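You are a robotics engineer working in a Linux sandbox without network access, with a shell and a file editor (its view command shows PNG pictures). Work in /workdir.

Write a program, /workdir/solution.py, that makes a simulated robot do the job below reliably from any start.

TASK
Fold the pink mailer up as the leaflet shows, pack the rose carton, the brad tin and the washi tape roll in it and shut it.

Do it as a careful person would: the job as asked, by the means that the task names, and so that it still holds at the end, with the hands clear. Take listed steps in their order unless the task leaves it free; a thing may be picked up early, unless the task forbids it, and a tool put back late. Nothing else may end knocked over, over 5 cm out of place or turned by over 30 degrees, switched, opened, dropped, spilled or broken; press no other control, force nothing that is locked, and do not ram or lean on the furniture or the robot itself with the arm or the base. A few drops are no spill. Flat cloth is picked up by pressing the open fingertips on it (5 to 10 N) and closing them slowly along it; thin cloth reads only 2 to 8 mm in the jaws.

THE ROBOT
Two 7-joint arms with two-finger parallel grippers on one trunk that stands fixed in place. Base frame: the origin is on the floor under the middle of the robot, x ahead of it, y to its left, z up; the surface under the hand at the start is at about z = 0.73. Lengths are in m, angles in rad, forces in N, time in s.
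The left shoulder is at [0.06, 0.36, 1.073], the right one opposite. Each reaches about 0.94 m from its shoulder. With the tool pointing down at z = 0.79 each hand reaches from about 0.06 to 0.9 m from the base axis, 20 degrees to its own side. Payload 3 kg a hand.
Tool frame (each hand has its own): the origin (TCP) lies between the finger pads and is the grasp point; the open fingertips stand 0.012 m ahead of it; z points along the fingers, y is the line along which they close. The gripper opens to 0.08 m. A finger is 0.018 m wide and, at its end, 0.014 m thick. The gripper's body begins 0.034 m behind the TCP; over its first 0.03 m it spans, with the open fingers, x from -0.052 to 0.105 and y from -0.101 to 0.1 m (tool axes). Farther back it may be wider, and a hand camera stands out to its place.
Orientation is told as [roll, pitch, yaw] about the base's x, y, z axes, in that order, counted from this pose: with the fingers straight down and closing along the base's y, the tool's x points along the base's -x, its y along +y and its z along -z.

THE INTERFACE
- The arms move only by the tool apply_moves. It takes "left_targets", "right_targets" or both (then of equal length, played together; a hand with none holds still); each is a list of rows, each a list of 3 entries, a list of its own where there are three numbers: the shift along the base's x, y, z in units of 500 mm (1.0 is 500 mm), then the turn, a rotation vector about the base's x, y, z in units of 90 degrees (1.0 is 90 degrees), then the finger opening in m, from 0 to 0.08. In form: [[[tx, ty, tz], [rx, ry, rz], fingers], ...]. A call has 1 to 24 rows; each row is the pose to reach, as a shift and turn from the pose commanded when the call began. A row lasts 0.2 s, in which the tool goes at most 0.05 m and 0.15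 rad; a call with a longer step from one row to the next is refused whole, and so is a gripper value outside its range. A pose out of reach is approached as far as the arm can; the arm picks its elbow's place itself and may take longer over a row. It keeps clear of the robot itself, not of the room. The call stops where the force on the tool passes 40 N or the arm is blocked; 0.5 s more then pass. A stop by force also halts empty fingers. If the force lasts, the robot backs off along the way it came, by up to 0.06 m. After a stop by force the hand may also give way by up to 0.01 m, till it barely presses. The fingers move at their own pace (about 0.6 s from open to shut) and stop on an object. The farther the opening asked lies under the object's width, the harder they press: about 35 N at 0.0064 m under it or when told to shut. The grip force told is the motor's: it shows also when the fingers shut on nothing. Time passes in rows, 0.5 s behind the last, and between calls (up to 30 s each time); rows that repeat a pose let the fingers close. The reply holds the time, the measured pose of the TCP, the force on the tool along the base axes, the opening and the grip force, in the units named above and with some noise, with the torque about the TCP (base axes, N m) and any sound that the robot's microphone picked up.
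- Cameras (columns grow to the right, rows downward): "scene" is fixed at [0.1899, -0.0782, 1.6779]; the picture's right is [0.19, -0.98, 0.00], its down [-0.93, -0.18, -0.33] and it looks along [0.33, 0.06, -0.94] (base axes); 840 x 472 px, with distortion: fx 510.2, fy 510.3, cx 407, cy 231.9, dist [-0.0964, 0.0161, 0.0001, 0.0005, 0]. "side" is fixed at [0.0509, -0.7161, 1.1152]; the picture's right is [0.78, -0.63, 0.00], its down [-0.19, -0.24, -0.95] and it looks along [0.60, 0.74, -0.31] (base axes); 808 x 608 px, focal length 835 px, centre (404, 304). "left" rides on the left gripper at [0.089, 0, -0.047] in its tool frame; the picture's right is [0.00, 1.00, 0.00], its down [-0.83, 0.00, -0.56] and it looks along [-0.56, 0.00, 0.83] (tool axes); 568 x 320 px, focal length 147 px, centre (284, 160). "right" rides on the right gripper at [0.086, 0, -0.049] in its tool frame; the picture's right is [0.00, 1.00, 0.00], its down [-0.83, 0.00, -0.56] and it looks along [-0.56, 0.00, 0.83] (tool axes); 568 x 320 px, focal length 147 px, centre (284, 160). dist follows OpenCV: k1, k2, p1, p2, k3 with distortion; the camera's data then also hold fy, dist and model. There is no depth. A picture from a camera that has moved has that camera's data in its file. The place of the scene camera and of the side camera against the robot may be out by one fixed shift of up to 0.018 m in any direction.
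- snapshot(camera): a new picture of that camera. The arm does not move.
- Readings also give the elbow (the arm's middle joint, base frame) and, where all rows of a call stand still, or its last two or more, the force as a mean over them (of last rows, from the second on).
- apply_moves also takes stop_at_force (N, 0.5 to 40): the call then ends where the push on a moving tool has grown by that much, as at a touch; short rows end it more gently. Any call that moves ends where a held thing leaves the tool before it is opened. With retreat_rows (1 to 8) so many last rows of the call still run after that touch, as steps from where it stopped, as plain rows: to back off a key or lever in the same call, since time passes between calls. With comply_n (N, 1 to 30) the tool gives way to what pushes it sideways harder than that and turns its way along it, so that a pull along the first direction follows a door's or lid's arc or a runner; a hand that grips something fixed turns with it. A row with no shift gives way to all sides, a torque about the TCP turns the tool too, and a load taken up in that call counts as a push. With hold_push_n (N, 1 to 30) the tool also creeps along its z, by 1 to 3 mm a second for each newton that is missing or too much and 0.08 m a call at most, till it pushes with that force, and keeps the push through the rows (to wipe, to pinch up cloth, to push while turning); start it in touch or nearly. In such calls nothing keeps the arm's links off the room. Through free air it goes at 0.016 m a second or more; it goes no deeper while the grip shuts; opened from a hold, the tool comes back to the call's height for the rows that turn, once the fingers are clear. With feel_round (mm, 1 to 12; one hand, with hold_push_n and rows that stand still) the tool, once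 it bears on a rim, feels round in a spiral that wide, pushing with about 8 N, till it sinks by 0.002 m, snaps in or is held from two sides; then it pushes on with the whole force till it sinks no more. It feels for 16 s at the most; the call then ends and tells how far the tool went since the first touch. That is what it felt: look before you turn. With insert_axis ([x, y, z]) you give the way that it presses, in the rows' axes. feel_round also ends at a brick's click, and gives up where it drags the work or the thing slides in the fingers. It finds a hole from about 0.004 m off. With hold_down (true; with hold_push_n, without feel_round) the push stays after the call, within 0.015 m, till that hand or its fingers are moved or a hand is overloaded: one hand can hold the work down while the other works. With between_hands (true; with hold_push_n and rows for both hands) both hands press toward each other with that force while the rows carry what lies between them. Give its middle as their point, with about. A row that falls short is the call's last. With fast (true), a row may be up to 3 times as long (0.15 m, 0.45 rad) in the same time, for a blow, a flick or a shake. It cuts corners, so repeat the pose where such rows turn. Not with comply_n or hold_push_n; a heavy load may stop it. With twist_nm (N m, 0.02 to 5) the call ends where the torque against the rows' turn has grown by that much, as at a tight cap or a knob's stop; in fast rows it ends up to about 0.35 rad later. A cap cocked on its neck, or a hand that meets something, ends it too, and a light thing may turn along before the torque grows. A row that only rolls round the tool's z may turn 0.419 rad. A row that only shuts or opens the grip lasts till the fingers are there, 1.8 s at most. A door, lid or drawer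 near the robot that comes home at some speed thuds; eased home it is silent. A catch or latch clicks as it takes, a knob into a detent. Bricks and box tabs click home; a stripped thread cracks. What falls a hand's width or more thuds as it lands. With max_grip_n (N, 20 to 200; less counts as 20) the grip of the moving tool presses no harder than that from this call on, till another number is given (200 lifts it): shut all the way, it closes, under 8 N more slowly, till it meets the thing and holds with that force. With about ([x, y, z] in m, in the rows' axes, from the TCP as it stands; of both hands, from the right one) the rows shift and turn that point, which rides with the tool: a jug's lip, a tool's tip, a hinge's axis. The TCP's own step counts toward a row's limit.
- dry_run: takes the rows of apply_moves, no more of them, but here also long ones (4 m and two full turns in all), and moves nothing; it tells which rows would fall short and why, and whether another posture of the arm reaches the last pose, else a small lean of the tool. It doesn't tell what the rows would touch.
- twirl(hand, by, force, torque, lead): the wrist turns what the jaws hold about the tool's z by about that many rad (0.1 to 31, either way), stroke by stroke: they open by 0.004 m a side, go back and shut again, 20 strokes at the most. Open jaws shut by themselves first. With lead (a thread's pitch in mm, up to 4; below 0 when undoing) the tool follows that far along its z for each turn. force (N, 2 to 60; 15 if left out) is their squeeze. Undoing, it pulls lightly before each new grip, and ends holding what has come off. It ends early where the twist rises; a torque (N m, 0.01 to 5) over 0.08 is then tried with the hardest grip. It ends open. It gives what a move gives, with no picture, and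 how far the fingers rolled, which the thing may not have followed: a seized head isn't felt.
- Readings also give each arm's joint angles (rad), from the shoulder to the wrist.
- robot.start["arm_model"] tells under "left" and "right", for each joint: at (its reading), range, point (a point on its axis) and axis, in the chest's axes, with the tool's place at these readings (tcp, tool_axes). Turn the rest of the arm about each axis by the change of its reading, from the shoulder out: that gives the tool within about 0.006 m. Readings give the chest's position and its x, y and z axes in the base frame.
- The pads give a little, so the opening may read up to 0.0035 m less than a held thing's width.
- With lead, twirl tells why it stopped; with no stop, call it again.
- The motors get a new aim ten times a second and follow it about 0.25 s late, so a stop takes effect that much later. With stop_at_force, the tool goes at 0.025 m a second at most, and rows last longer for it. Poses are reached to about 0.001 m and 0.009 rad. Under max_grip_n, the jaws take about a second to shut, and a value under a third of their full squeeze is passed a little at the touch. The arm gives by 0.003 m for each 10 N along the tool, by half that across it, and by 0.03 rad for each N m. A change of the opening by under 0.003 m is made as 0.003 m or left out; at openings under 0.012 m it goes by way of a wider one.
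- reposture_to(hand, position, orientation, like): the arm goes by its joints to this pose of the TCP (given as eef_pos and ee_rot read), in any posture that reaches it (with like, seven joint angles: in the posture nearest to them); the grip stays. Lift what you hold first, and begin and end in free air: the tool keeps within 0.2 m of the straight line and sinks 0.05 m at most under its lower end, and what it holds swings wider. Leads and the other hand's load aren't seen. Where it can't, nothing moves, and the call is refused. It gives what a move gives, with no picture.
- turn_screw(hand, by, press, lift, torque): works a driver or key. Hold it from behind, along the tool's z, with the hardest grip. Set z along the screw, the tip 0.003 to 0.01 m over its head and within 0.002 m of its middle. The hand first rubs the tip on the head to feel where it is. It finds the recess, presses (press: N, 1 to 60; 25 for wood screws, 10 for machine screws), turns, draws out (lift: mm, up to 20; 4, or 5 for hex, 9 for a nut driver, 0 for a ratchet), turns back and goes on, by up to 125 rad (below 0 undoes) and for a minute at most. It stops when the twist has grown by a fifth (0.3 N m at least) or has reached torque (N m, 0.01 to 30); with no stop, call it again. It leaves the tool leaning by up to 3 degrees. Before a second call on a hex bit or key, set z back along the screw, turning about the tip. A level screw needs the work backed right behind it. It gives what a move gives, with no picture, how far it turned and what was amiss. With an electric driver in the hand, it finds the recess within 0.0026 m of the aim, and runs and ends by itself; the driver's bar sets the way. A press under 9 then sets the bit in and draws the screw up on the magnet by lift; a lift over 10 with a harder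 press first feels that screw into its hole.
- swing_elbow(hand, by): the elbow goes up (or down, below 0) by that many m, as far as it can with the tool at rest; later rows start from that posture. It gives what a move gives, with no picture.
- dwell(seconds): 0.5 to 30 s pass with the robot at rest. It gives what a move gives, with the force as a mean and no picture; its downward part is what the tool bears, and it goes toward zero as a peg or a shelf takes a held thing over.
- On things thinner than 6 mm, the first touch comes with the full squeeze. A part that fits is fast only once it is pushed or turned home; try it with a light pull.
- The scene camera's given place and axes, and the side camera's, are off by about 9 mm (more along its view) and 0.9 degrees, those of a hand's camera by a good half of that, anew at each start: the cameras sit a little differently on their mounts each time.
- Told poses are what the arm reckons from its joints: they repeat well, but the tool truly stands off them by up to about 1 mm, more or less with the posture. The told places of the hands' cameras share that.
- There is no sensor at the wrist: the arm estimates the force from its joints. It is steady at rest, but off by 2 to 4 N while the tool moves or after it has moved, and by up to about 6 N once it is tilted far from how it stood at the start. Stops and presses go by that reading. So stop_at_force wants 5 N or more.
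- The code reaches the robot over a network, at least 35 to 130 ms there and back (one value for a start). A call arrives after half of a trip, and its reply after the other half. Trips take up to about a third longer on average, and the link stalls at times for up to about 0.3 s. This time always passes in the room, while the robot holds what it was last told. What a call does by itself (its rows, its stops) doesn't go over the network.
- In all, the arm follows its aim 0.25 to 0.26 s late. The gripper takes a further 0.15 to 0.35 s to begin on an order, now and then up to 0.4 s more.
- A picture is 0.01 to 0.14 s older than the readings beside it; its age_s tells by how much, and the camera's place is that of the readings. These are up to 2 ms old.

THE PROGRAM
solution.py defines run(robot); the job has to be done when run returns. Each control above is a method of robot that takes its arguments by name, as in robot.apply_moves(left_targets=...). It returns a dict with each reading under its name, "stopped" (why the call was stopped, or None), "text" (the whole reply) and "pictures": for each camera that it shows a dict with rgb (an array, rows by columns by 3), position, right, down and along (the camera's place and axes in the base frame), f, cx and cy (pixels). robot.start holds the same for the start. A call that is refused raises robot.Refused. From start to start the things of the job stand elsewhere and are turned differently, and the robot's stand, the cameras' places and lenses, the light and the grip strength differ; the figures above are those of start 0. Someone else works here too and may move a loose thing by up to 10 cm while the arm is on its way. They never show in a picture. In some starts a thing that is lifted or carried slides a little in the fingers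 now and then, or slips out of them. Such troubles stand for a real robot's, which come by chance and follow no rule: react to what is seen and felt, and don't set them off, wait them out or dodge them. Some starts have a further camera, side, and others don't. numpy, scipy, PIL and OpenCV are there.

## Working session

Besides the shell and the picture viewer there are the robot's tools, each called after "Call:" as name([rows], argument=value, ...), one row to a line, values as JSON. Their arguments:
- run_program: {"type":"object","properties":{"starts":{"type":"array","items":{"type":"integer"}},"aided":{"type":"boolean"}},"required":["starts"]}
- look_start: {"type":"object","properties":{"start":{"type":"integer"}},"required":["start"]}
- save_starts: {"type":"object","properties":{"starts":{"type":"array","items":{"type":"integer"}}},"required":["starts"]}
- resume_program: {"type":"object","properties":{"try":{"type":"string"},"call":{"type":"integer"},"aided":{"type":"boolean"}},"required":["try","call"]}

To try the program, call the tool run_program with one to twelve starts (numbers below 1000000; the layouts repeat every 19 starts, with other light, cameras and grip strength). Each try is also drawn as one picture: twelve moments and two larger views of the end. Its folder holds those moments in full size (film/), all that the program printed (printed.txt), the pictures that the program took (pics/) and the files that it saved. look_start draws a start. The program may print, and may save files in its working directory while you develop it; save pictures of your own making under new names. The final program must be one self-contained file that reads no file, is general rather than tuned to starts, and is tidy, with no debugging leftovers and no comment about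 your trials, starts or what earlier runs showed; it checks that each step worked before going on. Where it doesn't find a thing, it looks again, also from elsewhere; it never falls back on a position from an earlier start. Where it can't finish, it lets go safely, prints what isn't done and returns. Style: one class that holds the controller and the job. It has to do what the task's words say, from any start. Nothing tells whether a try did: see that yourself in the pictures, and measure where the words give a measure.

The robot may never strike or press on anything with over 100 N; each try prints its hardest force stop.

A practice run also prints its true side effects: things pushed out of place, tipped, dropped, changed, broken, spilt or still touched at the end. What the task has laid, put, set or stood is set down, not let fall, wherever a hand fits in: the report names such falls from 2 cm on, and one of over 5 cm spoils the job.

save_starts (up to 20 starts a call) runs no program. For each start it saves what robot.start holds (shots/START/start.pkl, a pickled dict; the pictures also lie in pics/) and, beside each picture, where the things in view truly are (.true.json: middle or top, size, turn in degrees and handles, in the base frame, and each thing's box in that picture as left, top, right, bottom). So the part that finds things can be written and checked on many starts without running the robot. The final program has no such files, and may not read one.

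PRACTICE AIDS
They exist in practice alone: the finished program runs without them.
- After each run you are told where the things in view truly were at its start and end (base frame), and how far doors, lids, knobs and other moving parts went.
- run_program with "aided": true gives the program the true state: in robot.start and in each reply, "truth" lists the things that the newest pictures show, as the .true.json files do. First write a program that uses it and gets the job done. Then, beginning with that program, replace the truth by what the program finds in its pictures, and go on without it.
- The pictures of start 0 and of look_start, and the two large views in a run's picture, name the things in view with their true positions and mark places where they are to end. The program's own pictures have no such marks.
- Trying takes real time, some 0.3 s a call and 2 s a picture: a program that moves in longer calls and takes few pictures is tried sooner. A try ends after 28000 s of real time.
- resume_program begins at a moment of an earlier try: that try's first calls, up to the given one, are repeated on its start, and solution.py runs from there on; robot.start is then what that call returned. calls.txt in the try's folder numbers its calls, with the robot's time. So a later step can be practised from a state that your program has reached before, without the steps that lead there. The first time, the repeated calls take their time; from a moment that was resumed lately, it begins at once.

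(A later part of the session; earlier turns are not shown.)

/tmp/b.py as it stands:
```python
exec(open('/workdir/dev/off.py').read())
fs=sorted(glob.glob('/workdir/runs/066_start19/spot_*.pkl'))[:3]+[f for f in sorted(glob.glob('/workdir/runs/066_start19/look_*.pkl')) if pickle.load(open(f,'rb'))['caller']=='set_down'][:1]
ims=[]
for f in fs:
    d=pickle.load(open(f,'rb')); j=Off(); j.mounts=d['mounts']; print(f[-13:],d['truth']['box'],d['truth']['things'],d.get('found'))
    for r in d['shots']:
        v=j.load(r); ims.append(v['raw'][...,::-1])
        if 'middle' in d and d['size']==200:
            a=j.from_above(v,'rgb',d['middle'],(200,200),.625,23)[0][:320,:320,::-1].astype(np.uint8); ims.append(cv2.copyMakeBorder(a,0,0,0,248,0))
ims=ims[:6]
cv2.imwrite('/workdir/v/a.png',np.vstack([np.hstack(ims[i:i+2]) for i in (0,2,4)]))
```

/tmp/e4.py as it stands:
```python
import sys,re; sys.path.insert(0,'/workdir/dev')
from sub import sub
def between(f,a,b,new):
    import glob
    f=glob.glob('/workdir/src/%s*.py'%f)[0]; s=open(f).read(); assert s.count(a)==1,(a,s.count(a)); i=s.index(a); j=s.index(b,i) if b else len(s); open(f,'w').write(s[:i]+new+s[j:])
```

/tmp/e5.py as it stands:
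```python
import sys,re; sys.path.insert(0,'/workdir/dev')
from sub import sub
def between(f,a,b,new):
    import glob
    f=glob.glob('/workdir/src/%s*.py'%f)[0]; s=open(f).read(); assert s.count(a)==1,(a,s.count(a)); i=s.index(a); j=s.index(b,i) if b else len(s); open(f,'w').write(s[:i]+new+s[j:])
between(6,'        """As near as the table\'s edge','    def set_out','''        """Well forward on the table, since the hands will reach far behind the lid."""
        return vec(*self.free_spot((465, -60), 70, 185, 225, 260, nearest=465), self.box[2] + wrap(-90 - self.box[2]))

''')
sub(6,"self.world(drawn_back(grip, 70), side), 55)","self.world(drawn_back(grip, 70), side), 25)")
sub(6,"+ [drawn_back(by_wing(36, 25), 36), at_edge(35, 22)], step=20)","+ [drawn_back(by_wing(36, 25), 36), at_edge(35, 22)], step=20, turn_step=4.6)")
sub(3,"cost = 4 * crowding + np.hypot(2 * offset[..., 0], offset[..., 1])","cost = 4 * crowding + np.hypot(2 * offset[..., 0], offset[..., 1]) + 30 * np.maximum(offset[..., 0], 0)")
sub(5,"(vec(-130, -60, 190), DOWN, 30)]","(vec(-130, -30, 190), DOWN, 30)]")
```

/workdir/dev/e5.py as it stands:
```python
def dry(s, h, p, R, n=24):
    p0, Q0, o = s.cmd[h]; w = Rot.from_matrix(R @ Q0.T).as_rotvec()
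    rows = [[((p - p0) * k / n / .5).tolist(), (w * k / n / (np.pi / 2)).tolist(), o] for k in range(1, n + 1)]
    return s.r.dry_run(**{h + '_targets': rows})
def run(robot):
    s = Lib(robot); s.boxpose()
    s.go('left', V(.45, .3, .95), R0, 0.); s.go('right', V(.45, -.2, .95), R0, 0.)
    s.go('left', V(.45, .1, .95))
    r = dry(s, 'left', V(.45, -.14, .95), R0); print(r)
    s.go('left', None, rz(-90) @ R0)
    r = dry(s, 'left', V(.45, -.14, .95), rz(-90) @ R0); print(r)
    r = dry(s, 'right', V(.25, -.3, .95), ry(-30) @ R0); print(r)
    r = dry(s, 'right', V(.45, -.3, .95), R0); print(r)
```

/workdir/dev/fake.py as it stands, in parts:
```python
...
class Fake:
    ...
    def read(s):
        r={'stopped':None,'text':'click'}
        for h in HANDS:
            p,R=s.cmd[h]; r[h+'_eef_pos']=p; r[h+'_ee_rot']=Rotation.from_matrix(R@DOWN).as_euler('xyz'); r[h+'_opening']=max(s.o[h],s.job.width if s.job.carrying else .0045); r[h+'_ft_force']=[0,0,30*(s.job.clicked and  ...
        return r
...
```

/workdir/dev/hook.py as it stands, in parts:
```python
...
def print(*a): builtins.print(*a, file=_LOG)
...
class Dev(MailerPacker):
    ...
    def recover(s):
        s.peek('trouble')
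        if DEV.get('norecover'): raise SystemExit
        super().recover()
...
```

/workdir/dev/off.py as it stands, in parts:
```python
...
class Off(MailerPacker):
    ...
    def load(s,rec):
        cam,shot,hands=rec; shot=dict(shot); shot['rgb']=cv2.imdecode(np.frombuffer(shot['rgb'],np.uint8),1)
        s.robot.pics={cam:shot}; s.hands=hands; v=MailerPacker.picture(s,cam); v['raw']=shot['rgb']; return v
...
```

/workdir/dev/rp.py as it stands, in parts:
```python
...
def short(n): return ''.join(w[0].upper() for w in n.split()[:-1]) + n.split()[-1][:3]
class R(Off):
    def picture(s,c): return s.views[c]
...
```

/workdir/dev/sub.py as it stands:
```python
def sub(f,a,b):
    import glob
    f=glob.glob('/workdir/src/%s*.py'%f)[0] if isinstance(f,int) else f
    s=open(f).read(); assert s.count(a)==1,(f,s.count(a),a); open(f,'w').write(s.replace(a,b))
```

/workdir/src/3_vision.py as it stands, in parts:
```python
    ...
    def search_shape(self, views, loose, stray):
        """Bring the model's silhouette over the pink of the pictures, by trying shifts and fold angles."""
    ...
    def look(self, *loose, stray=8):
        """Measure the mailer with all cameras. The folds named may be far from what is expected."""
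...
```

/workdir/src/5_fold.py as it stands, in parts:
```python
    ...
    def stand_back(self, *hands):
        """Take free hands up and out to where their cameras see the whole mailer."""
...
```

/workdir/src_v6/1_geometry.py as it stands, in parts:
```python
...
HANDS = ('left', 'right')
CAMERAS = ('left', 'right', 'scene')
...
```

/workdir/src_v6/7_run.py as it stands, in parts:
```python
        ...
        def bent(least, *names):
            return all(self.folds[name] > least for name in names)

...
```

```bash
cd /workdir; cat /tmp/e4.py > /tmp/e5.py; cat >> /tmp/e5.py <<'EOF'
sub(3,'''        """Measure the mailer with all cameras. The folds named may be far from what is expected."""
        views = [self.picture(camera) for camera in CAMERAS]
''','''        """Measure the mailer with all cameras. The folds named may be far from what is expected.

        The search goes by the hands' cameras, and for the wings, which these see face on, by the scene camera too."""
        views = [self.picture(camera) for camera in CAMERAS]
        searched = views if set(WINGS) & set(loose) else views[:2]
''')
sub(3,"self.search_shape(views, loose, reach)","self.search_shape(searched, loose, reach)")
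sub(1,"DOWN = np.diag","WINGS = ('left wing', 'right wing')\nDOWN = np.diag")
sub(6,"self.look('lid', 'tuck', 'left wing', 'right wing')","self.look('lid', 'tuck', *WINGS)")
sub(6,"""        self.stand_back(*HANDS)
        self.look('lid')
""","""        self.stand_back(*HANDS)
        self.look('lid', *WINGS)
""")
sub(7,"for name in ('lid', 'left wing', 'right wing'))","for name in ('lid', *WINGS))")
sub(7,"bent(80, 'left wing', 'right wing')","bent(80, *WINGS)")
sub(7,"""                self.recover()

""","""                self.recover()
        if min(self.folds[name] for name in WINGS) < 30:
            raise RuntimeError('a wing of the lid has stayed outside the box')

""")
EOF
python3 /tmp/e5.py; cat > /tmp/fin.py <<'EOF'
exec(open('/workdir/dev/rp.py').read().split('def one')[0])
def one(D):
    out=[]
    g=glob.glob(D+'/find_*.pkl')
    if not g: return out
    d=pickle.load(open(g[0],'rb')); j=R(); V=[j.load(r) for r in d['shots'][:3]]
    for f in sorted(glob.glob(D+'/look_*.pkl'))[-5:]:
        d=pickle.load(open(f,'rb')); t=d['truth']
        if d['caller'] not in ('shut_lid','fold_flaps') or len(d['shots'])<3: continue
        j.views={r[0]:j.load(r) for r in d['shots']}; j.mounts=d['mounts']
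        j.box,j.folds=d['before'][0].copy(),dict(d['before'][1]); j.locked=d['locked']
        try: j.look(*set(d['loose'])|set(WINGS)); ok=''
        except RuntimeError: ok='FAILED'
        out.append('%s %s q %.2f %s '%(D[14:],d['caller'],j.q,ok)+' '.join('%s %.0f/%.0f'%(short(n),j.folds[n],t['folds'].get(n,np.nan)) for n in ('lid',)+WINGS))
    return out
with Pool(2) as p:
    for o in p.map(one,sorted(glob.glob('/workdir/runs/06[89]_*')+glob.glob('/workdir/runs/07[01]_*'))):
        if o: print(' | '.join(x if i==0 else x.split(' ',1)[1] for i,x in enumerate(o)))
EOF
python3 /tmp/fin.py
```

```text
068_start22 fold_flaps q 0.79  lid -34/nan Lwin 91/93 Rwin 111/104 | shut_lid q 0.69  lid -36/-36 Lwin 92/93 Rwin 105/104 | shut_lid q 0.74  lid 83/nan Lwin 92/93 Rwin 105/103
068_start24 fold_flaps q 0.73  lid -34/nan Lwin 96/92 Rwin 102/104 | shut_lid q 0.80  lid -37/-37 Lwin 90/92 Rwin 105/104 | shut_lid q 0.74  lid 84/nan Lwin 91/92 Rwin 105/103
068_start25 fold_flaps q 0.84  lid -34/nan Lwin 93/92 Rwin 104/104 | shut_lid q 0.85  lid -36/nan Lwin 91/92 Rwin 103/104 | shut_lid q 0.77  lid 82/nan Lwin 91/92 Rwin 103/103
068_start28 fold_flaps q 0.77  lid -37/nan Lwin 94/92 Rwin 106/104 | shut_lid q 0.77  lid -38/-38 Lwin 90/92 Rwin 104/104 | shut_lid q 0.81  lid 94/nan Lwin 90/92 Rwin 105/103
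068_start29 fold_flaps q 0.80  lid -34/nan Lwin 97/93 Rwin 105/104 | shut_lid q 0.62  lid -37/-37 Lwin 90/93 Rwin 101/104 | shut_lid q 0.77  lid 84/nan Lwin 92/93 Rwin 101/103
068_start32 fold_flaps q 0.81  lid -36/nan Lwin 93/92 Rwin 101/104 | shut_lid q 0.69  lid -36/-36 Lwin 93/92 Rwin 104/104 | shut_lid q 0.83  lid 89/nan Lwin 93/92 Rwin 103/103
068_start33 fold_flaps q 0.76  lid -36/nan Lwin 90/93 Rwin 104/104 | shut_lid q 0.80  lid -36/-37 Lwin 91/93 Rwin 106/104 | shut_lid q 0.73  lid 83/nan Lwin 91/93 Rwin 105/103
068_start54 fold_flaps q 0.80  lid -36/nan Lwin 90/94 Rwin 105/104 | shut_lid q 0.73  lid -36/-37 Lwin 91/94 Rwin 105/104 | shut_lid q 0.73  lid 84/nan Lwin 91/94 Rwin 105/103
070_start38 fold_flaps q 0.83  lid -38/nan Lwin 91/92 Rwin 103/104 | shut_lid q 0.70  lid 83/nan Lwin 92/92 Rwin 105/103
070_start40 fold_flaps q 0.76  lid -34/nan Lwin 92/92 Rwin 102/104 | shut_lid q 0.74  lid 83/nan Lwin 88/92 Rwin 106/103
070_start42 fold_flaps q 0.82  lid -37/nan Lwin 90/92 Rwin 107/104 | shut_lid q 0.77  lid 83/nan Lwin 90/92 Rwin 106/103
070_start46 fold_flaps q 0.74  lid -34/nan Lwin 99/94 Rwin 109/104 | shut_lid q 0.68  lid 82/nan Lwin 93/94 Rwin 106/103
070_start47 fold_flaps q 0.75  lid -36/nan Lwin 90/93 Rwin 106/104 | shut_lid q 0.72  lid 82/nan Lwin 92/93 Rwin 106/103
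070_start49 fold_flaps q 0.71  lid -37/nan Lwin 97/92 Rwin 102/104 | shut_lid q 0.60  lid 87/nan Lwin 91/91 Rwin 103/103
070_start50 fold_flaps q 0.77  lid -37/nan Lwin 101/102 Rwin 102/104 | shut_lid q 0.72  lid 82/nan Lwin 100/101 Rwin 104/103
070_start53 fold_flaps q 0.85  lid -36/nan Lwin 89/92 Rwin 107/104 | shut_lid q 0.75  lid 83/nan Lwin 89/92 Rwin 106/103
070_start55 fold_flaps q 0.73  lid -36/nan Lwin 98/92 Rwin 108/104 | shut_lid q 0.75  lid 82/nan Lwin 91/92 Rwin 105/103
070_start56 fold_flaps q 0.82  lid -34/nan Lwin 95/93 Rwin 103/104 | shut_lid q 0.73  lid 83/nan Lwin 93/93 Rwin 105/103
070_start58 fold_flaps q 0.86  lid -36/nan Lwin 97/93 Rwin 102/104 | shut_lid q 0.80  lid 85/nan Lwin 94/93 Rwin 104/103
070_start64 fold_flaps q 0.74  lid -36/nan Lwin 85/92 Rwin 106/104 | shut_lid q 0.67  lid 89/nan Lwin 91/92 Rwin 106/103
071_start100 fold_flaps q 0.77  lid -33/nan Lwin 92/92 Rwin 105/104 | shut_lid q 0.72  lid 84/nan Lwin 92/89 Rwin 105/103
071_start101 fold_flaps q 0.80  lid -34/nan Lwin 95/92 Rwin 103/104 | shut_lid q 0.75  lid 83/nan Lwin 91/92 Rwin 105/103
071_start102 fold_flaps q 0.78  lid -35/nan Lwin 94/93 Rwin 106/104 | shut_lid q 0.76  lid 84/nan Lwin 90/91 Rwin 104/103
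071_start103 fold_flaps q 0.81  lid -35/nan Lwin 104/101 Rwin 105/104 | shut_lid q 0.68  lid 83/nan Lwin 100/101 Rwin 103/103
071_start105 fold_flaps q 0.91  lid -35/nan Lwin 95/92 Rwin 104/104 | shut_lid q 0.77  lid 82/nan Lwin 91/92 Rwin 103/103
071_start108 fold_flaps q 0.80  lid -34/nan Lwin 94/94 Rwin 104/104 | shut_lid q 0.82  lid 89/nan Lwin 95/93 Rwin 103/103
071_start109 fold_flaps q 0.68  lid -30/nan Lwin 34/34 Rwin 95/100 | shut_lid q 0.77  lid 90/nan Lwin -29/-26 Rwin 100/100
071_start111 fold_flaps q 0.78  lid -37/nan Lwin 91/93 Rwin 105/104 | shut_lid q 0.76  lid 83/nan Lwin 92/93 Rwin 104/103
071_start115 fold_flaps q 0.76  lid -34/nan Lwin 99/93 Rwin 103/104 | shut_lid q 0.70  lid 84/nan Lwin 92/92 Rwin 102/103
071_start116 fold_flaps q 0.70  lid -33/nan Lwin 89/93 Rwin 109/104 | shut_lid q 0.75  lid 90/nan Lwin 90/93 Rwin 106/103
071_start117 fold_flaps q 0.72  lid -10/-11 Lwin 79/77 Rwin 101/104 | fold_flaps q 0.76  lid -11/-11 Lwin 88/86 Rwin 94/93 | shut_lid q 0.73  lid 89/nan Lwin 106/97 Rwin 96/93
```

```bash
cd /workdir; python3 dev/b.py aided joints=flatten_wing
```

```text
(no output)
```

Call:
run_program(starts=[120,123,124,127,128,129,131,133,134,135,136,137], aided=true)

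```text
start 120: the program ran to its end; ended at 802 s after 566 calls; force stops 0; side effects: none; picture: runs/072_start120/film.png
truly, at the start (base frame, m): pink mailer middle [0.463, -0.129, 0.731], turned -77.0 degrees; rose carton middle [0.435, 0.184, 0.746], turned 128.0 degrees; pink mailer inside top [0.467, -0.128, 0.733], turned -77.0 degrees; brad tin middle [0.511, 0.231, 0.746], turned 122.0 degrees; washi tape roll middle [0.588, 0.279, 0.746], turned 122.0 degrees; small project board middle [0.511, 0.231, 0.733], turned 122.0 degrees; pink mailer right lid wing middle [0.635, -0.182, 0.731], turned to 0.0 degrees (shut 90.0, open 0.0); pink mailer right back ear middle [0.561, -0.211, 0.731], turned to 0.0 degrees (shut 90.0, open 0.0); pink mailer lid middle [0.614, -0.094, 0.731], turned to -0.0 degrees (shut 90.0, open 0.0); mailer leaflet middle [0.855, -0.101, 0.863], turned -95.0 degrees; pink mailer back wall middle [0.539, -0.111, 0.731], turned to -0.0 degrees (shut 90.0, open 0.0); pink mailer tuck flap middle [0.684, -0.077, 0.731], turned to -0.0 degrees (shut 90.0, open 0.0); pink mailer right outer wall middle [0.488, -0.236, 0.731], turned to -0.0 degrees (shut 90.0, open 0.0); pink mailer right wall top middle [0.495, -0.265, 0.731], turned to -0.0 degrees (shut 90.0, open 0.0); pink mailer right inner wall middle [0.502, -0.293, 0.731], turned to -0.0 degrees (shut 90.0, open 0.0); pink mailer left lid wing middle [0.594, -0.005, 0.731], turned to 0.0 degrees (shut 90.0, open 0.0)
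truly, at the end (base frame, m): pink mailer middle [0.47, -0.115, 0.731], turned -90.0 degrees; rose carton middle [0.49, -0.077, 0.743], turned -179.0 degrees; pink mailer inside top [0.474, -0.115, 0.733], turned -90.0 degrees; brad tin middle [0.496, -0.139, 0.743], turned 120.0 degrees; washi tape roll middle [0.454, -0.12, 0.743], turned 120.0 degrees; pink mailer left wall top middle [0.469, -0.035, 0.784], turned to 94.8 degrees (shut 90.0, open 0.0); pink mailer right wall top middle [0.471, -0.196, 0.785], turned to 90.0 degrees (shut 90.0, open 0.0); pink mailer left outer wall middle [0.469, -0.032, 0.758], turned to 89.5 degrees (shut 90.0, open 0.0); pink mailer left lid wing middle [0.47, -0.044, 0.763], turned to 92.4 degrees (shut 90.0, open 0.0); pink mailer right outer wall middle [0.471, -0.199, 0.758], turned to 89.5 degrees (shut 90.0, open 0.0); pink mailer left inner wall middle [0.469, -0.039, 0.758], turned to 84.4 degrees (shut 90.0, open 0.0); pink mailer left front ear middle [0.44, -0.036, 0.757], turned to 89.4 degrees (shut 90.0, open 0.0); pink mailer right inner wall middle [0.471, -0.192, 0.759], turned to 89.2 degrees (shut 90.0, open 0.0); pink mailer right lid wing middle [0.471, -0.183, 0.764], turned to 103.3 degrees (shut 90.0, open 0.0); pink mailer left back ear middle [0.498, -0.035, 0.756], turned to 89.4 degrees (shut 90.0, open 0.0); pink mailer right front ear middle [0.441, -0.196, 0.757], turned to 89.4 degrees (shut 90.0, open 0.0)
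truly, parts that move: pink mailer right lid wing turns from 90 (shut) to 0 (open) degrees: 0 at the start, -0.3 to 172 on the way, 103.3 at the end; pink mailer right back ear turns from 90 (shut) to 0 (open) degrees: 0 at the start, -11.7 to 114.5 on the way, 89.4 at the end; pink mailer lid turns from 90 (shut) to 0 (open) degrees: -0 at the start, -64.9 to 91.5 on the way, 91.5 at the end; pink mailer back wall turns from 90 (shut) to 0 (open) degrees: -0 at the start, -0 to 149.6 on the way, 91.2 at the end; pink mailer tuck flap turns from 90 (shut) to 0 (open) degrees: -0 at the start, -0 to 113.4 on the way, 88 at the end; pink mailer right outer wall turns from 90 (shut) to 0 (open) degrees: -0 at the start, -0 to 90.7 on the way, 89.5 at the end; pink mailer right wall top turns from 90 (shut) to 0 (open) degrees: -0 at the start, -0 to 98.7 on the way, 90 at the end; pink mailer right inner wall turns from 90 (shut) to 0 (open) degrees: -0 at the start, -0 to 99.8 on the way, 89.2 at the end
The mailer is folded, packed and shut.

start 123: the program ran to its end; ended at 807 s after 572 calls; force stops 1, the hardest at 40 N; side effects: none; picture: runs/072_start123/film.png
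truly, at the start (base frame, m): pink mailer middle [0.523, -0.247, 0.731], turned -114.0 degrees; rose carton middle [0.543, 0.024, 0.746], turned -174.0 degrees; pink mailer inside top [0.527, -0.249, 0.733], turned -114.0 degrees; brad tin middle [0.544, 0.114, 0.746], turned 180.0 degrees; washi tape roll middle [0.544, 0.204, 0.746], turned 180.0 degrees; small project board middle [0.544, 0.114, 0.733], turned 180.0 degrees; pink mailer right outer wall middle [0.478, -0.347, 0.731], turned to -0.0 degrees (shut 90.0, open 0.0); pink mailer right back ear middle [0.551, -0.372, 0.731], turned to 0.0 degrees (shut 90.0, open 0.0); pink mailer right wall top middle [0.466, -0.375, 0.731], turned to -0.0 degrees (shut 90.0, open 0.0); pink mailer back wall middle [0.595, -0.279, 0.731], turned to -0.0 degrees (shut 90.0, open 0.0); pink mailer right inner wall middle [0.454, -0.401, 0.731], turned to -0.0 degrees (shut 90.0, open 0.0); pink mailer right front ear middle [0.412, -0.309, 0.731], turned to -0.0 degrees (shut 90.0, open 0.0); pink mailer right lid wing middle [0.628, -0.393, 0.731], turned to 0.0 degrees (shut 90.0, open 0.0); pink mailer front wall middle [0.452, -0.215, 0.731], turned to 0.0 degrees (shut 90.0, open 0.0); pink mailer lid middle [0.664, -0.31, 0.731], turned to -0.0 degrees (shut 90.0, open 0.0); pink mailer left inner wall middle [0.592, -0.093, 0.731], turned to -0.0 degrees (shut 90.0, open 0.0)
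truly, at the end (base frame, m): pink mailer middle [0.473, -0.246, 0.731], turned -89.0 degrees; rose carton middle [0.491, -0.209, 0.743], turned -178.0 degrees; pink mailer inside top [0.477, -0.246, 0.733], turned -89.0 degrees; brad tin middle [0.497, -0.27, 0.743], turned 178.0 degrees; washi tape roll middle [0.455, -0.251, 0.743], turned 180.0 degrees; pink mailer left wall top middle [0.472, -0.166, 0.784], turned to 94.8 degrees (shut 90.0, open 0.0); pink mailer right wall top middle [0.474, -0.327, 0.785], turned to 89.9 degrees (shut 90.0, open 0.0); pink mailer left outer wall middle [0.472, -0.163, 0.758], turned to 89.5 degrees (shut 90.0, open 0.0); pink mailer right outer wall middle [0.474, -0.33, 0.758], turned to 89.5 degrees (shut 90.0, open 0.0); pink mailer left lid wing middle [0.473, -0.175, 0.763], turned to 91.6 degrees (shut 90.0, open 0.0); pink mailer left inner wall middle [0.472, -0.17, 0.758], turned to 84.4 degrees (shut 90.0, open 0.0); pink mailer right inner wall middle [0.474, -0.323, 0.759], turned to 89.3 degrees (shut 90.0, open 0.0); pink mailer left front ear middle [0.442, -0.167, 0.757], turned to 89.4 degrees (shut 90.0, open 0.0); pink mailer right lid wing middle [0.474, -0.314, 0.764], turned to 103.3 degrees (shut 90.0, open 0.0); pink mailer right front ear middle [0.444, -0.327, 0.757], turned to 89.4 degrees (shut 90.0, open 0.0); pink mailer left back ear middle [0.5, -0.166, 0.756], turned to 89.4 degrees (shut 90.0, open 0.0)
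truly, parts that move: pink mailer right outer wall turns from 90 (shut) to 0 (open) degrees: -0 at the start, -0.1 to 90.6 on the way, 89.5 at the end; pink mailer right back ear turns from 90 (shut) to 0 (open) degrees: 0 at the start, -12.7 to 116.6 on the way, 89.4 at the end; pink mailer right wall top turns from 90 (shut) to 0 (open) degrees: -0 at the start, -0 to 98.5 on the way, 89.9 at the end; pink mailer back wall turns from 90 (shut) to 0 (open) degrees: -0 at the start, -0 to 149 on the way, 91.2 at the end; pink mailer right inner wall turns from 90 (shut) to 0 (open) degrees: -0 at the start, -0 to 101.4 on the way, 89.3 at the end; pink mailer right front ear turns from 90 (shut) to 0 (open) degrees: -0 at the start, -22.8 to 118.9 on the way, 89.4 at the end; pink mailer right lid wing turns from 90 (shut) to 0 (open) degrees: 0 at the start, -0.4 to 172 on the way, 103.3 at the end; pink mailer front wall turns from 90 (shut) to 0 (open) degrees: 0 at the start, 0 to 145.3 on the way, 89.3 at the end
The mailer is folded, packed and shut.

start 124: the program ran to its end; ended at 769 s after 536 calls; force stops 0; side effects: none; picture: runs/072_start124/film.png
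truly, at the start (base frame, m): pink mailer middle [0.334, -0.061, 0.731], turned -78.0 degrees; rose carton middle [0.476, 0.39, 0.746], turned 4.0 degrees; pink mailer inside top [0.338, -0.06, 0.733], turned -78.0 degrees; brad tin middle [0.472, 0.3, 0.746], turned -2.0 degrees; washi tape roll middle [0.469, 0.21, 0.746], turned -2.0 degrees; mailer leaflet middle [0.756, -0.04, 0.863], turned -84.0 degrees; pink mailer tuck flap middle [0.556, -0.015, 0.731], turned to -0.0 degrees (shut 90.0, open 0.0); pink mailer lid middle [0.485, -0.03, 0.731], turned to -0.0 degrees (shut 90.0, open 0.0); pink mailer right lid wing middle [0.504, -0.119, 0.731], turned to 0.0 degrees (shut 90.0, open 0.0); pink mailer left lid wing middle [0.467, 0.06, 0.731], turned to 0.0 degrees (shut 90.0, open 0.0); pink mailer back wall middle [0.41, -0.045, 0.731], turned to -0.0 degrees (shut 90.0, open 0.0); small project board middle [0.472, 0.3, 0.733], turned -2.0 degrees; pink mailer right back ear middle [0.429, -0.146, 0.731], turned to 0.0 degrees (shut 90.0, open 0.0); pink mailer left back ear middle [0.388, 0.055, 0.731], turned to 0.0 degrees (shut 90.0, open 0.0); pink mailer right outer wall middle [0.356, -0.169, 0.731], turned to -0.0 degrees (shut 90.0, open 0.0); pink mailer right wall top middle [0.362, -0.198, 0.731], turned to -0.0 degrees (shut 90.0, open 0.0)
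truly, at the end (base frame, m): pink mailer middle [0.47, -0.063, 0.731], turned -90.0 degrees; rose carton middle [0.49, -0.024, 0.743], turned 0.0 degrees; pink mailer inside top [0.474, -0.063, 0.733], turned -90.0 degrees; brad tin middle [0.495, -0.088, 0.743], turned -5.0 degrees; washi tape roll middle [0.454, -0.067, 0.743], turned -4.0 degrees; pink mailer left wall top middle [0.47, 0.018, 0.784], turned to 94.8 degrees (shut 90.0, open 0.0); pink mailer right wall top middle [0.47, -0.143, 0.785], turned to 85.5 degrees (shut 90.0, open 0.0); pink mailer left outer wall middle [0.47, 0.021, 0.758], turned to 89.5 degrees (shut 90.0, open 0.0); pink mailer right outer wall middle [0.469, -0.146, 0.758], turned to 89.5 degrees (shut 90.0, open 0.0); pink mailer left lid wing middle [0.47, 0.008, 0.763], turned to 93.7 degrees (shut 90.0, open 0.0); pink mailer left inner wall middle [0.47, 0.014, 0.758], turned to 84.4 degrees (shut 90.0, open 0.0); pink mailer left front ear middle [0.44, 0.018, 0.757], turned to 89.4 degrees (shut 90.0, open 0.0); pink mailer right inner wall middle [0.47, -0.139, 0.759], turned to 93.7 degrees (shut 90.0, open 0.0); pink mailer right lid wing middle [0.47, -0.13, 0.764], turned to 103.3 degrees (shut 90.0, open 0.0); pink mailer right front ear middle [0.44, -0.143, 0.757], turned to 89.4 degrees (shut 90.0, open 0.0); pink mailer left back ear middle [0.498, 0.018, 0.756], turned to 89.4 degrees (shut 90.0, open 0.0)
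truly, parts that move: pink mailer tuck flap turns from 90 (shut) to 0 (open) degrees: -0 at the start, -0 to 114.1 on the way, 88 at the end; pink mailer lid turns from 90 (shut) to 0 (open) degrees: -0 at the start, -65.3 to 91.5 on the way, 91.5 at the end; pink mailer right lid wing turns from 90 (shut) to 0 (open) degrees: 0 at the start, -0.4 to 172 on the way, 103.3 at the end; pink mailer left lid wing turns from 90 (shut) to 0 (open) degrees: 0 at the start, -1.7 to 172 on the way, 93.7 at the end; pink mailer back wall turns from 90 (shut) to 0 (open) degrees: -0 at the start, -0.1 to 149.6 on the way, 91.1 at the end; pink mailer right back ear turns from 90 (shut) to 0 (open) degrees: 0 at the start, -11.6 to 113.3 on the way, 89.4 at the end; pink mailer left back ear turns from 90 (shut) to 0 (open) degrees: 0 at the start, -27.9 to 115 on the way, 89.4 at the end; pink mailer right outer wall turns from 90 (shut) to 0 (open) degrees: -0 at the start, -0 to 90.6 on the way, 89.5 at the end
The mailer is folded, packed and shut.

start 127: the program ran to its end; ended at 784 s after 555 calls; force stops 0; side effects: none; picture: runs/072_start127/film.png
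truly, at the start (base frame, m): pink mailer middle [0.475, -0.059, 0.731], turned -173.0 degrees; rose carton middle [0.489, 0.405, 0.746], turned -5.0 degrees; pink mailer inside top [0.476, -0.063, 0.733], turned -173.0 degrees; brad tin middle [0.471, 0.317, 0.746], turned -11.0 degrees; washi tape roll middle [0.454, 0.229, 0.746], turned -11.0 degrees; small project board middle [0.471, 0.317, 0.733], turned -11.0 degrees; pink mailer front wall middle [0.466, 0.018, 0.731], turned to 0.0 degrees (shut 90.0, open 0.0); pink mailer back wall middle [0.484, -0.137, 0.731], turned to -0.0 degrees (shut 90.0, open 0.0); pink mailer left outer wall middle [0.584, -0.046, 0.731], turned to -0.0 degrees (shut 90.0, open 0.0); pink mailer left front ear middle [0.568, 0.029, 0.731], turned to -0.0 degrees (shut 90.0, open 0.0); pink mailer right outer wall middle [0.366, -0.072, 0.731], turned to -0.0 degrees (shut 90.0, open 0.0); pink mailer left back ear middle [0.586, -0.123, 0.731], turned to 0.0 degrees (shut 90.0, open 0.0); pink mailer right front ear middle [0.365, 0.005, 0.731], turned to -0.0 degrees (shut 90.0, open 0.0); pink mailer left wall top middle [0.614, -0.043, 0.731], turned to -0.0 degrees (shut 90.0, open 0.0); pink mailer right back ear middle [0.383, -0.147, 0.731], turned to 0.0 degrees (shut 90.0, open 0.0); pink mailer right wall top middle [0.336, -0.076, 0.731], turned to -0.0 degrees (shut 90.0, open 0.0)
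truly, at the end (base frame, m): pink mailer middle [0.471, -0.058, 0.732], turned -90.0 degrees; rose carton middle [0.492, -0.019, 0.744], turned 0.0 degrees; pink mailer inside top [0.475, -0.058, 0.733], turned -90.0 degrees; brad tin middle [0.492, -0.08, 0.743], turned -16.0 degrees; washi tape roll middle [0.453, -0.06, 0.743], turned -15.0 degrees; pink mailer right wall top middle [0.471, -0.138, 0.785], turned to 89.8 degrees (shut 90.0, open 0.0); pink mailer left wall top middle [0.472, 0.023, 0.784], turned to 94.9 degrees (shut 90.0, open 0.0); pink mailer right outer wall middle [0.471, -0.141, 0.758], turned to 89.5 degrees (shut 90.0, open 0.0); pink mailer left outer wall middle [0.472, 0.026, 0.758], turned to 89.5 degrees (shut 90.0, open 0.0); pink mailer right inner wall middle [0.471, -0.134, 0.759], turned to 89.4 degrees (shut 90.0, open 0.0); pink mailer left lid wing middle [0.473, 0.013, 0.764], turned to 93.2 degrees (shut 90.0, open 0.0); pink mailer right lid wing middle [0.472, -0.125, 0.764], turned to 103.3 degrees (shut 90.0, open 0.0); pink mailer right front ear middle [0.442, -0.138, 0.757], turned to 89.4 degrees (shut 90.0, open 0.0); pink mailer left front ear middle [0.442, 0.023, 0.757], turned to 89.4 degrees (shut 90.0, open 0.0); pink mailer left inner wall middle [0.472, 0.019, 0.758], turned to 84.3 degrees (shut 90.0, open 0.0); pink mailer right back ear middle [0.5, -0.138, 0.756], turned to 89.4 degrees (shut 90.0, open 0.0)
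truly, parts that move: pink mailer front wall turns from 90 (shut) to 0 (open) degrees: 0 at the start, 0 to 146.4 on the way, 89.4 at the end; pink mailer back wall turns from 90 (shut) to 0 (open) degrees: -0 at the start, -0 to 148.7 on the way, 90.6 at the end; pink mailer left outer wall turns from 90 (shut) to 0 (open) degrees: -0 at the start, -0 to 90.5 on the way, 89.5 at the end; pink mailer left front ear turns from 90 (shut) to 0 (open) degrees: -0 at the start, -25.8 to 115.7 on the way, 89.4 at the end; pink mailer right outer wall turns from 90 (shut) to 0 (open) degrees: -0 at the start, -0 to 90.7 on the way, 89.5 at the end; pink mailer left back ear turns from 90 (shut) to 0 (open) degrees: 0 at the start, -26 to 114.2 on the way, 89.4 at the end; pink mailer right front ear turns from 90 (shut) to 0 (open) degrees: -0 at the start, -25.8 to 117.3 on the way, 89.4 at the end; pink mailer left wall top turns from 90 (shut) to 0 (open) degrees: -0 at the start, -0 to 99.3 on the way, 94.9 at the end
The mailer is folded, packed and shut.

start 128: the program ran to its end; ended at 803 s after 542 calls; force stops 0; side effects: none; picture: runs/072_start128/film.png
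truly, at the start (base frame, m): pink mailer middle [0.479, -0.14, 0.731], turned -40.0 degrees; rose carton middle [0.452, 0.185, 0.746], turned 156.0 degrees; pink mailer inside top [0.482, -0.137, 0.733], turned -40.0 degrees; brad tin middle [0.497, 0.263, 0.746], turned 150.0 degrees; washi tape roll middle [0.542, 0.341, 0.746], turned 150.0 degrees; pink mailer back wall middle [0.53, -0.08, 0.731], turned to -0.0 degrees (shut 90.0, open 0.0); pink mailer right outer wall middle [0.563, -0.211, 0.731], turned to -0.0 degrees (shut 90.0, open 0.0); pink mailer right back ear middle [0.607, -0.148, 0.731], turned to 0.0 degrees (shut 90.0, open 0.0); pink mailer front wall middle [0.429, -0.199, 0.731], turned to 0.0 degrees (shut 90.0, open 0.0); pink mailer right wall top middle [0.586, -0.23, 0.731], turned to -0.0 degrees (shut 90.0, open 0.0); pink mailer left outer wall middle [0.395, -0.069, 0.731], turned to -0.0 degrees (shut 90.0, open 0.0); pink mailer left back ear middle [0.451, -0.015, 0.731], turned to 0.0 degrees (shut 90.0, open 0.0); pink mailer right front ear middle [0.508, -0.264, 0.731], turned to -0.0 degrees (shut 90.0, open 0.0); pink mailer lid middle [0.579, -0.022, 0.731], turned to -0.0 degrees (shut 90.0, open 0.0); pink mailer right lid wing middle [0.649, -0.08, 0.731], turned to 0.0 degrees (shut 90.0, open 0.0); pink mailer right inner wall middle [0.608, -0.249, 0.731], turned to -0.0 degrees (shut 90.0, open 0.0)
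truly, at the end (base frame, m): pink mailer middle [0.468, -0.102, 0.732], turned -92.0 degrees; rose carton middle [0.488, -0.066, 0.743], turned 179.0 degrees; pink mailer inside top [0.472, -0.102, 0.733], turned -92.0 degrees; brad tin middle [0.491, -0.127, 0.743], turned 146.0 degrees; washi tape roll middle [0.451, -0.107, 0.743], turned 147.0 degrees; pink mailer left wall top middle [0.47, -0.022, 0.784], turned to 94.8 degrees (shut 90.0, open 0.0); pink mailer right wall top middle [0.465, -0.182, 0.785], turned to 89.6 degrees (shut 90.0, open 0.0); pink mailer left outer wall middle [0.47, -0.019, 0.758], turned to 89.5 degrees (shut 90.0, open 0.0); pink mailer right outer wall middle [0.465, -0.186, 0.758], turned to 89.5 degrees (shut 90.0, open 0.0); pink mailer left lid wing middle [0.471, -0.031, 0.763], turned to 94.0 degrees (shut 90.0, open 0.0); pink mailer left inner wall middle [0.47, -0.026, 0.758], turned to 84.4 degrees (shut 90.0, open 0.0); pink mailer right inner wall middle [0.465, -0.178, 0.759], turned to 89.6 degrees (shut 90.0, open 0.0); pink mailer left front ear middle [0.441, -0.021, 0.757], turned to 89.4 degrees (shut 90.0, open 0.0); pink mailer right lid wing middle [0.466, -0.17, 0.764], turned to 103.3 degrees (shut 90.0, open 0.0); pink mailer right back ear middle [0.494, -0.183, 0.756], turned to 89.4 degrees (shut 90.0, open 0.0); pink mailer right front ear middle [0.435, -0.181, 0.757], turned to 89.4 degrees (shut 90.0, open 0.0)
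truly, parts that move: pink mailer back wall turns from 90 (shut) to 0 (open) degrees: -0 at the start, -0 to 149.7 on the way, 91.2 at the end; pink mailer right outer wall turns from 90 (shut) to 0 (open) degrees: -0 at the start, -0 to 90.6 on the way, 89.5 at the end; pink mailer right back ear turns from 90 (shut) to 0 (open) degrees: 0 at the start, -13.2 to 116.1 on the way, 89.4 at the end; pink mailer front wall turns from 90 (shut) to 0 (open) degrees: 0 at the start, 0 to 146.1 on the way, 89.3 at the end; pink mailer right wall top turns from 90 (shut) to 0 (open) degrees: -0 at the start, -0 to 98 on the way, 89.6 at the end; pink mailer left outer wall turns from 90 (shut) to 0 (open) degrees: -0 at the start, -0 to 90.5 on the way, 89.5 at the end; pink mailer left back ear turns from 90 (shut) to 0 (open) degrees: 0 at the start, -28.4 to 116.6 on the way, 89.4 at the end; pink mailer right front ear turns from 90 (shut) to 0 (open) degrees: -0 at the start, -25 to 116.1 on the way, 89.4 at the end
The mailer is folded, packed and shut.

start 129: the program ran to its end; ended at 796 s after 526 calls; force stops 0; side effects: none; picture: runs/072_start129/film.png
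truly, at the start (base frame, m): pink mailer middle [0.501, -0.248, 0.731], turned -101.0 degrees; rose carton middle [0.662, 0.045, 0.746], turned -142.0 degrees; pink mailer inside top [0.505, -0.249, 0.733], turned -101.0 degrees; brad tin middle [0.615, 0.121, 0.746], turned -148.0 degrees; washi tape roll middle [0.567, 0.198, 0.746], turned -148.0 degrees; pink mailer front wall middle [0.425, -0.233, 0.731], turned to 0.0 degrees (shut 90.0, open 0.0); pink mailer back wall middle [0.578, -0.263, 0.731], turned to -0.0 degrees (shut 90.0, open 0.0); pink mailer right outer wall middle [0.479, -0.356, 0.731], turned to -0.0 degrees (shut 90.0, open 0.0); pink mailer left outer wall middle [0.523, -0.14, 0.731], turned to -0.0 degrees (shut 90.0, open 0.0); pink mailer right front ear middle [0.406, -0.333, 0.731], turned to -0.0 degrees (shut 90.0, open 0.0); pink mailer left front ear middle [0.446, -0.133, 0.731], turned to -0.0 degrees (shut 90.0, open 0.0); pink mailer right back ear middle [0.556, -0.363, 0.731], turned to 0.0 degrees (shut 90.0, open 0.0); pink mailer right wall top middle [0.473, -0.385, 0.731], turned to -0.0 degrees (shut 90.0, open 0.0); pink mailer left back ear middle [0.596, -0.163, 0.731], turned to 0.0 degrees (shut 90.0, open 0.0); pink mailer left wall top middle [0.529, -0.111, 0.731], turned to -0.0 degrees (shut 90.0, open 0.0); pink mailer right inner wall middle [0.468, -0.414, 0.731], turned to -0.0 degrees (shut 90.0, open 0.0)
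truly, at the end (base frame, m): pink mailer middle [0.469, -0.247, 0.731], turned -90.0 degrees; rose carton middle [0.49, -0.21, 0.743], turned -179.0 degrees; pink mailer inside top [0.473, -0.247, 0.733], turned -90.0 degrees; brad tin middle [0.494, -0.272, 0.743], turned -150.0 degrees; washi tape roll middle [0.453, -0.253, 0.743], turned -149.0 degrees; pink mailer left wall top middle [0.468, -0.167, 0.784], turned to 94.8 degrees (shut 90.0, open 0.0); pink mailer right wall top middle [0.469, -0.328, 0.785], turned to 89.8 degrees (shut 90.0, open 0.0); pink mailer left outer wall middle [0.468, -0.164, 0.758], turned to 89.5 degrees (shut 90.0, open 0.0); pink mailer right outer wall middle [0.469, -0.331, 0.758], turned to 89.5 degrees (shut 90.0, open 0.0); pink mailer left lid wing middle [0.469, -0.177, 0.763], turned to 93.6 degrees (shut 90.0, open 0.0); pink mailer left inner wall middle [0.468, -0.171, 0.758], turned to 84.4 degrees (shut 90.0, open 0.0); pink mailer left front ear middle [0.439, -0.167, 0.757], turned to 89.4 degrees (shut 90.0, open 0.0); pink mailer right inner wall middle [0.469, -0.324, 0.759], turned to 89.4 degrees (shut 90.0, open 0.0); pink mailer right lid wing middle [0.47, -0.315, 0.764], turned to 103.3 degrees (shut 90.0, open 0.0); pink mailer right front ear middle [0.44, -0.328, 0.757], turned to 89.4 degrees (shut 90.0, open 0.0); pink mailer left back ear middle [0.497, -0.167, 0.756], turned to 89.4 degrees (shut 90.0, open 0.0)
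truly, parts that move: pink mailer front wall turns from 90 (shut) to 0 (open) degrees: 0 at the start, 0 to 145.6 on the way, 89.3 at the end; pink mailer back wall turns from 90 (shut) to 0 (open) degrees: -0 at the start, -0 to 150.2 on the way, 91.2 at the end; pink mailer right outer wall turns from 90 (shut) to 0 (open) degrees: -0 at the start, -0 to 90.7 on the way, 89.5 at the end; pink mailer left outer wall turns from 90 (shut) to 0 (open) degrees: -0 at the start, -0 to 90.5 on the way, 89.5 at the end; pink mailer right front ear turns from 90 (shut) to 0 (open) degrees: -0 at the start, -23.5 to 115.8 on the way, 89.4 at the end; pink mailer left front ear turns from 90 (shut) to 0 (open) degrees: -0 at the start, -23.5 to 114.3 on the way, 89.4 at the end; pink mailer right back ear turns from 90 (shut) to 0 (open) degrees: 0 at the start, -13.3 to 115.4 on the way, 89.4 at the end; pink mailer right wall top turns from 90 (shut) to 0 (open) degrees: -0 at the start, -0 to 98.8 on the way, 89.8 at the end
The mailer is folded, packed and shut.

start 131: the program ran to its end; ended at 849 s after 566 calls; force stops 0; side effects: none; picture: runs/072_start131/film.png
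truly, at the start (base frame, m): pink mailer middle [0.426, -0.082, 0.731], turned -173.0 degrees; rose carton middle [0.472, 0.169, 0.746], turned 177.0 degrees; pink mailer inside top [0.427, -0.086, 0.733], turned -173.0 degrees; brad tin middle [0.486, 0.258, 0.746], turned 171.0 degrees; washi tape roll middle [0.501, 0.347, 0.746], turned 171.0 degrees; small project board middle [0.486, 0.258, 0.733], turned 171.0 degrees; pink mailer left inner wall middle [0.594, -0.061, 0.731], turned to -0.0 degrees (shut 90.0, open 0.0); pink mailer left wall top middle [0.565, -0.065, 0.731], turned to -0.0 degrees (shut 90.0, open 0.0); pink mailer left back ear middle [0.537, -0.145, 0.731], turned to 0.0 degrees (shut 90.0, open 0.0); pink mailer left outer wall middle [0.535, -0.068, 0.731], turned to -0.0 degrees (shut 90.0, open 0.0); pink mailer left lid wing middle [0.535, -0.225, 0.731], turned to 0.0 degrees (shut 90.0, open 0.0); pink mailer left front ear middle [0.518, 0.007, 0.731], turned to -0.0 degrees (shut 90.0, open 0.0); pink mailer back wall middle [0.436, -0.159, 0.731], turned to -0.0 degrees (shut 90.0, open 0.0); pink mailer lid middle [0.445, -0.235, 0.731], turned to -0.0 degrees (shut 90.0, open 0.0); mailer leaflet middle [0.849, 0.123, 0.863], turned -85.0 degrees; pink mailer front wall middle [0.417, -0.005, 0.731], turned to 0.0 degrees (shut 90.0, open 0.0)
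truly, at the end (base frame, m): pink mailer middle [0.469, -0.106, 0.732], turned -89.0 degrees; rose carton middle [0.486, -0.068, 0.744], turned -178.0 degrees; pink mailer inside top [0.473, -0.106, 0.733], turned -89.0 degrees; brad tin middle [0.493, -0.129, 0.743], turned 163.0 degrees; washi tape roll middle [0.451, -0.111, 0.743], turned 165.0 degrees; pink mailer left wall top middle [0.467, -0.026, 0.784], turned to 94.9 degrees (shut 90.0, open 0.0); pink mailer right wall top middle [0.471, -0.186, 0.785], turned to 89.7 degrees (shut 90.0, open 0.0); pink mailer left outer wall middle [0.467, -0.022, 0.758], turned to 89.5 degrees (shut 90.0, open 0.0); pink mailer right outer wall middle [0.471, -0.189, 0.758], turned to 89.5 degrees (shut 90.0, open 0.0); pink mailer left lid wing middle [0.468, -0.034, 0.763], turned to 91.8 degrees (shut 90.0, open 0.0); pink mailer left inner wall middle [0.467, -0.029, 0.758], turned to 84.3 degrees (shut 90.0, open 0.0); pink mailer right inner wall middle [0.471, -0.182, 0.759], turned to 89.5 degrees (shut 90.0, open 0.0); pink mailer left front ear middle [0.437, -0.026, 0.757], turned to 89.4 degrees (shut 90.0, open 0.0); pink mailer right lid wing middle [0.471, -0.173, 0.764], turned to 103.3 degrees (shut 90.0, open 0.0); pink mailer right front ear middle [0.441, -0.187, 0.757], turned to 89.4 degrees (shut 90.0, open 0.0); pink mailer left back ear middle [0.496, -0.025, 0.756], turned to 89.4 degrees (shut 90.0, open 0.0)
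truly, parts that move: pink mailer left inner wall turns from 90 (shut) to 0 (open) degrees: -0 at the start, -0 to 99.8 on the way, 84.3 at the end; pink mailer left wall top turns from 90 (shut) to 0 (open) degrees: -0 at the start, -0 to 99.2 on the way, 94.9 at the end; pink mailer left back ear turns from 90 (shut) to 0 (open) degrees: 0 at the start, -26.9 to 115.9 on the way, 89.4 at the end; pink mailer left outer wall turns from 90 (shut) to 0 (open) degrees: -0 at the start, -0 to 90.5 on the way, 89.5 at the end; pink mailer left lid wing turns from 90 (shut) to 0 (open) degrees: 0 at the start, -1.5 to 172 on the way, 91.8 at the end; pink mailer left front ear turns from 90 (shut) to 0 (open) degrees: -0 at the start, -26.2 to 114.8 on the way, 89.4 at the end; pink mailer back wall turns from 90 (shut) to 0 (open) degrees: -0 at the start, -0 to 148.8 on the way, 91.1 at the end; pink mailer lid turns from 90 (shut) to 0 (open) degrees: -0 at the start, -65.5 to 91.5 on the way, 91.5 at the end
The mailer is folded, packed and shut.

start 133: the program ran to its end; ended at 747 s after 519 calls; force stops 0; side effects: none; picture: runs/072_start133/film.png
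truly, at the start (base frame, m): pink mailer middle [0.452, -0.186, 0.731], turned -123.0 degrees; rose carton middle [0.551, 0.249, 0.746], turned 22.0 degrees; pink mailer inside top [0.455, -0.188, 0.733], turned -123.0 degrees; brad tin middle [0.576, 0.162, 0.746], turned 16.0 degrees; washi tape roll middle [0.6, 0.075, 0.746], turned 16.0 degrees; pink mailer back wall middle [0.518, -0.228, 0.731], turned to -0.0 degrees (shut 90.0, open 0.0); pink mailer right back ear middle [0.461, -0.313, 0.731], turned to 0.0 degrees (shut 90.0, open 0.0); pink mailer right outer wall middle [0.392, -0.278, 0.731], turned to -0.0 degrees (shut 90.0, open 0.0); pink mailer right wall top middle [0.376, -0.303, 0.731], turned to -0.0 degrees (shut 90.0, open 0.0); pink mailer lid middle [0.582, -0.269, 0.731], turned to -0.0 degrees (shut 90.0, open 0.0); pink mailer front wall middle [0.386, -0.144, 0.731], turned to 0.0 degrees (shut 90.0, open 0.0); pink mailer right lid wing middle [0.533, -0.346, 0.731], turned to 0.0 degrees (shut 90.0, open 0.0); pink mailer right front ear middle [0.332, -0.23, 0.731], turned to -0.0 degrees (shut 90.0, open 0.0); small project board middle [0.576, 0.162, 0.733], turned 16.0 degrees; pink mailer right inner wall middle [0.361, -0.328, 0.731], turned to -0.0 degrees (shut 90.0, open 0.0); pink mailer left back ear middle [0.571, -0.141, 0.731], turned to 0.0 degrees (shut 90.0, open 0.0)
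truly, at the end (base frame, m): pink mailer middle [0.474, -0.211, 0.732], turned -89.0 degrees; rose carton middle [0.494, -0.172, 0.744], turned 2.0 degrees; pink mailer inside top [0.478, -0.211, 0.733], turned -89.0 degrees; brad tin middle [0.497, -0.235, 0.743], turned 14.0 degrees; washi tape roll middle [0.456, -0.215, 0.743], turned 15.0 degrees; pink mailer left wall top middle [0.471, -0.13, 0.784], turned to 94.9 degrees (shut 90.0, open 0.0); pink mailer right wall top middle [0.476, -0.291, 0.785], turned to 89.5 degrees (shut 90.0, open 0.0); pink mailer left outer wall middle [0.471, -0.127, 0.758], turned to 89.5 degrees (shut 90.0, open 0.0); pink mailer right outer wall middle [0.476, -0.294, 0.758], turned to 89.5 degrees (shut 90.0, open 0.0); pink mailer left lid wing middle [0.473, -0.139, 0.764], turned to 92.3 degrees (shut 90.0, open 0.0); pink mailer left inner wall middle [0.472, -0.134, 0.758], turned to 84.3 degrees (shut 90.0, open 0.0); pink mailer right front ear middle [0.446, -0.292, 0.757], turned to 89.4 degrees (shut 90.0, open 0.0); pink mailer right inner wall middle [0.476, -0.287, 0.759], turned to 89.7 degrees (shut 90.0, open 0.0); pink mailer right lid wing middle [0.476, -0.278, 0.764], turned to 103.3 degrees (shut 90.0, open 0.0); pink mailer left front ear middle [0.442, -0.131, 0.757], turned to 89.4 degrees (shut 90.0, open 0.0); pink mailer left back ear middle [0.5, -0.13, 0.756], turned to 89.4 degrees (shut 90.0, open 0.0)
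truly, parts that move: pink mailer back wall turns from 90 (shut) to 0 (open) degrees: -0 at the start, -0 to 149 on the way, 90.5 at the end; pink mailer right back ear turns from 90 (shut) to 0 (open) degrees: 0 at the start, -11.7 to 114.8 on the way, 89.4 at the end; pink mailer right outer wall turns from 90 (shut) to 0 (open) degrees: -0 at the start, -0 to 90.6 on the way, 89.5 at the end; pink mailer right wall top turns from 90 (shut) to 0 (open) degrees: -0 at the start, -0 to 99.2 on the way, 89.5 at the end; pink mailer lid turns from 90 (shut) to 0 (open) degrees: -0 at the start, -65.2 to 91.5 on the way, 91.5 at the end; pink mailer front wall turns from 90 (shut) to 0 (open) degrees: 0 at the start, 0 to 145.4 on the way, 89.6 at the end; pink mailer right lid wing turns from 90 (shut) to 0 (open) degrees: 0 at the start, -0.1 to 172 on the way, 103.3 at the end; pink mailer right front ear turns from 90 (shut) to 0 (open) degrees: -0 at the start, -23.1 to 115.8 on the way, 89.4 at the end
The mailer is folded, packed and shut.

start 134: the program ran to its end; ended at 817 s after 539 calls; force stops 0; side effects: none; picture: runs/072_start134/film.png
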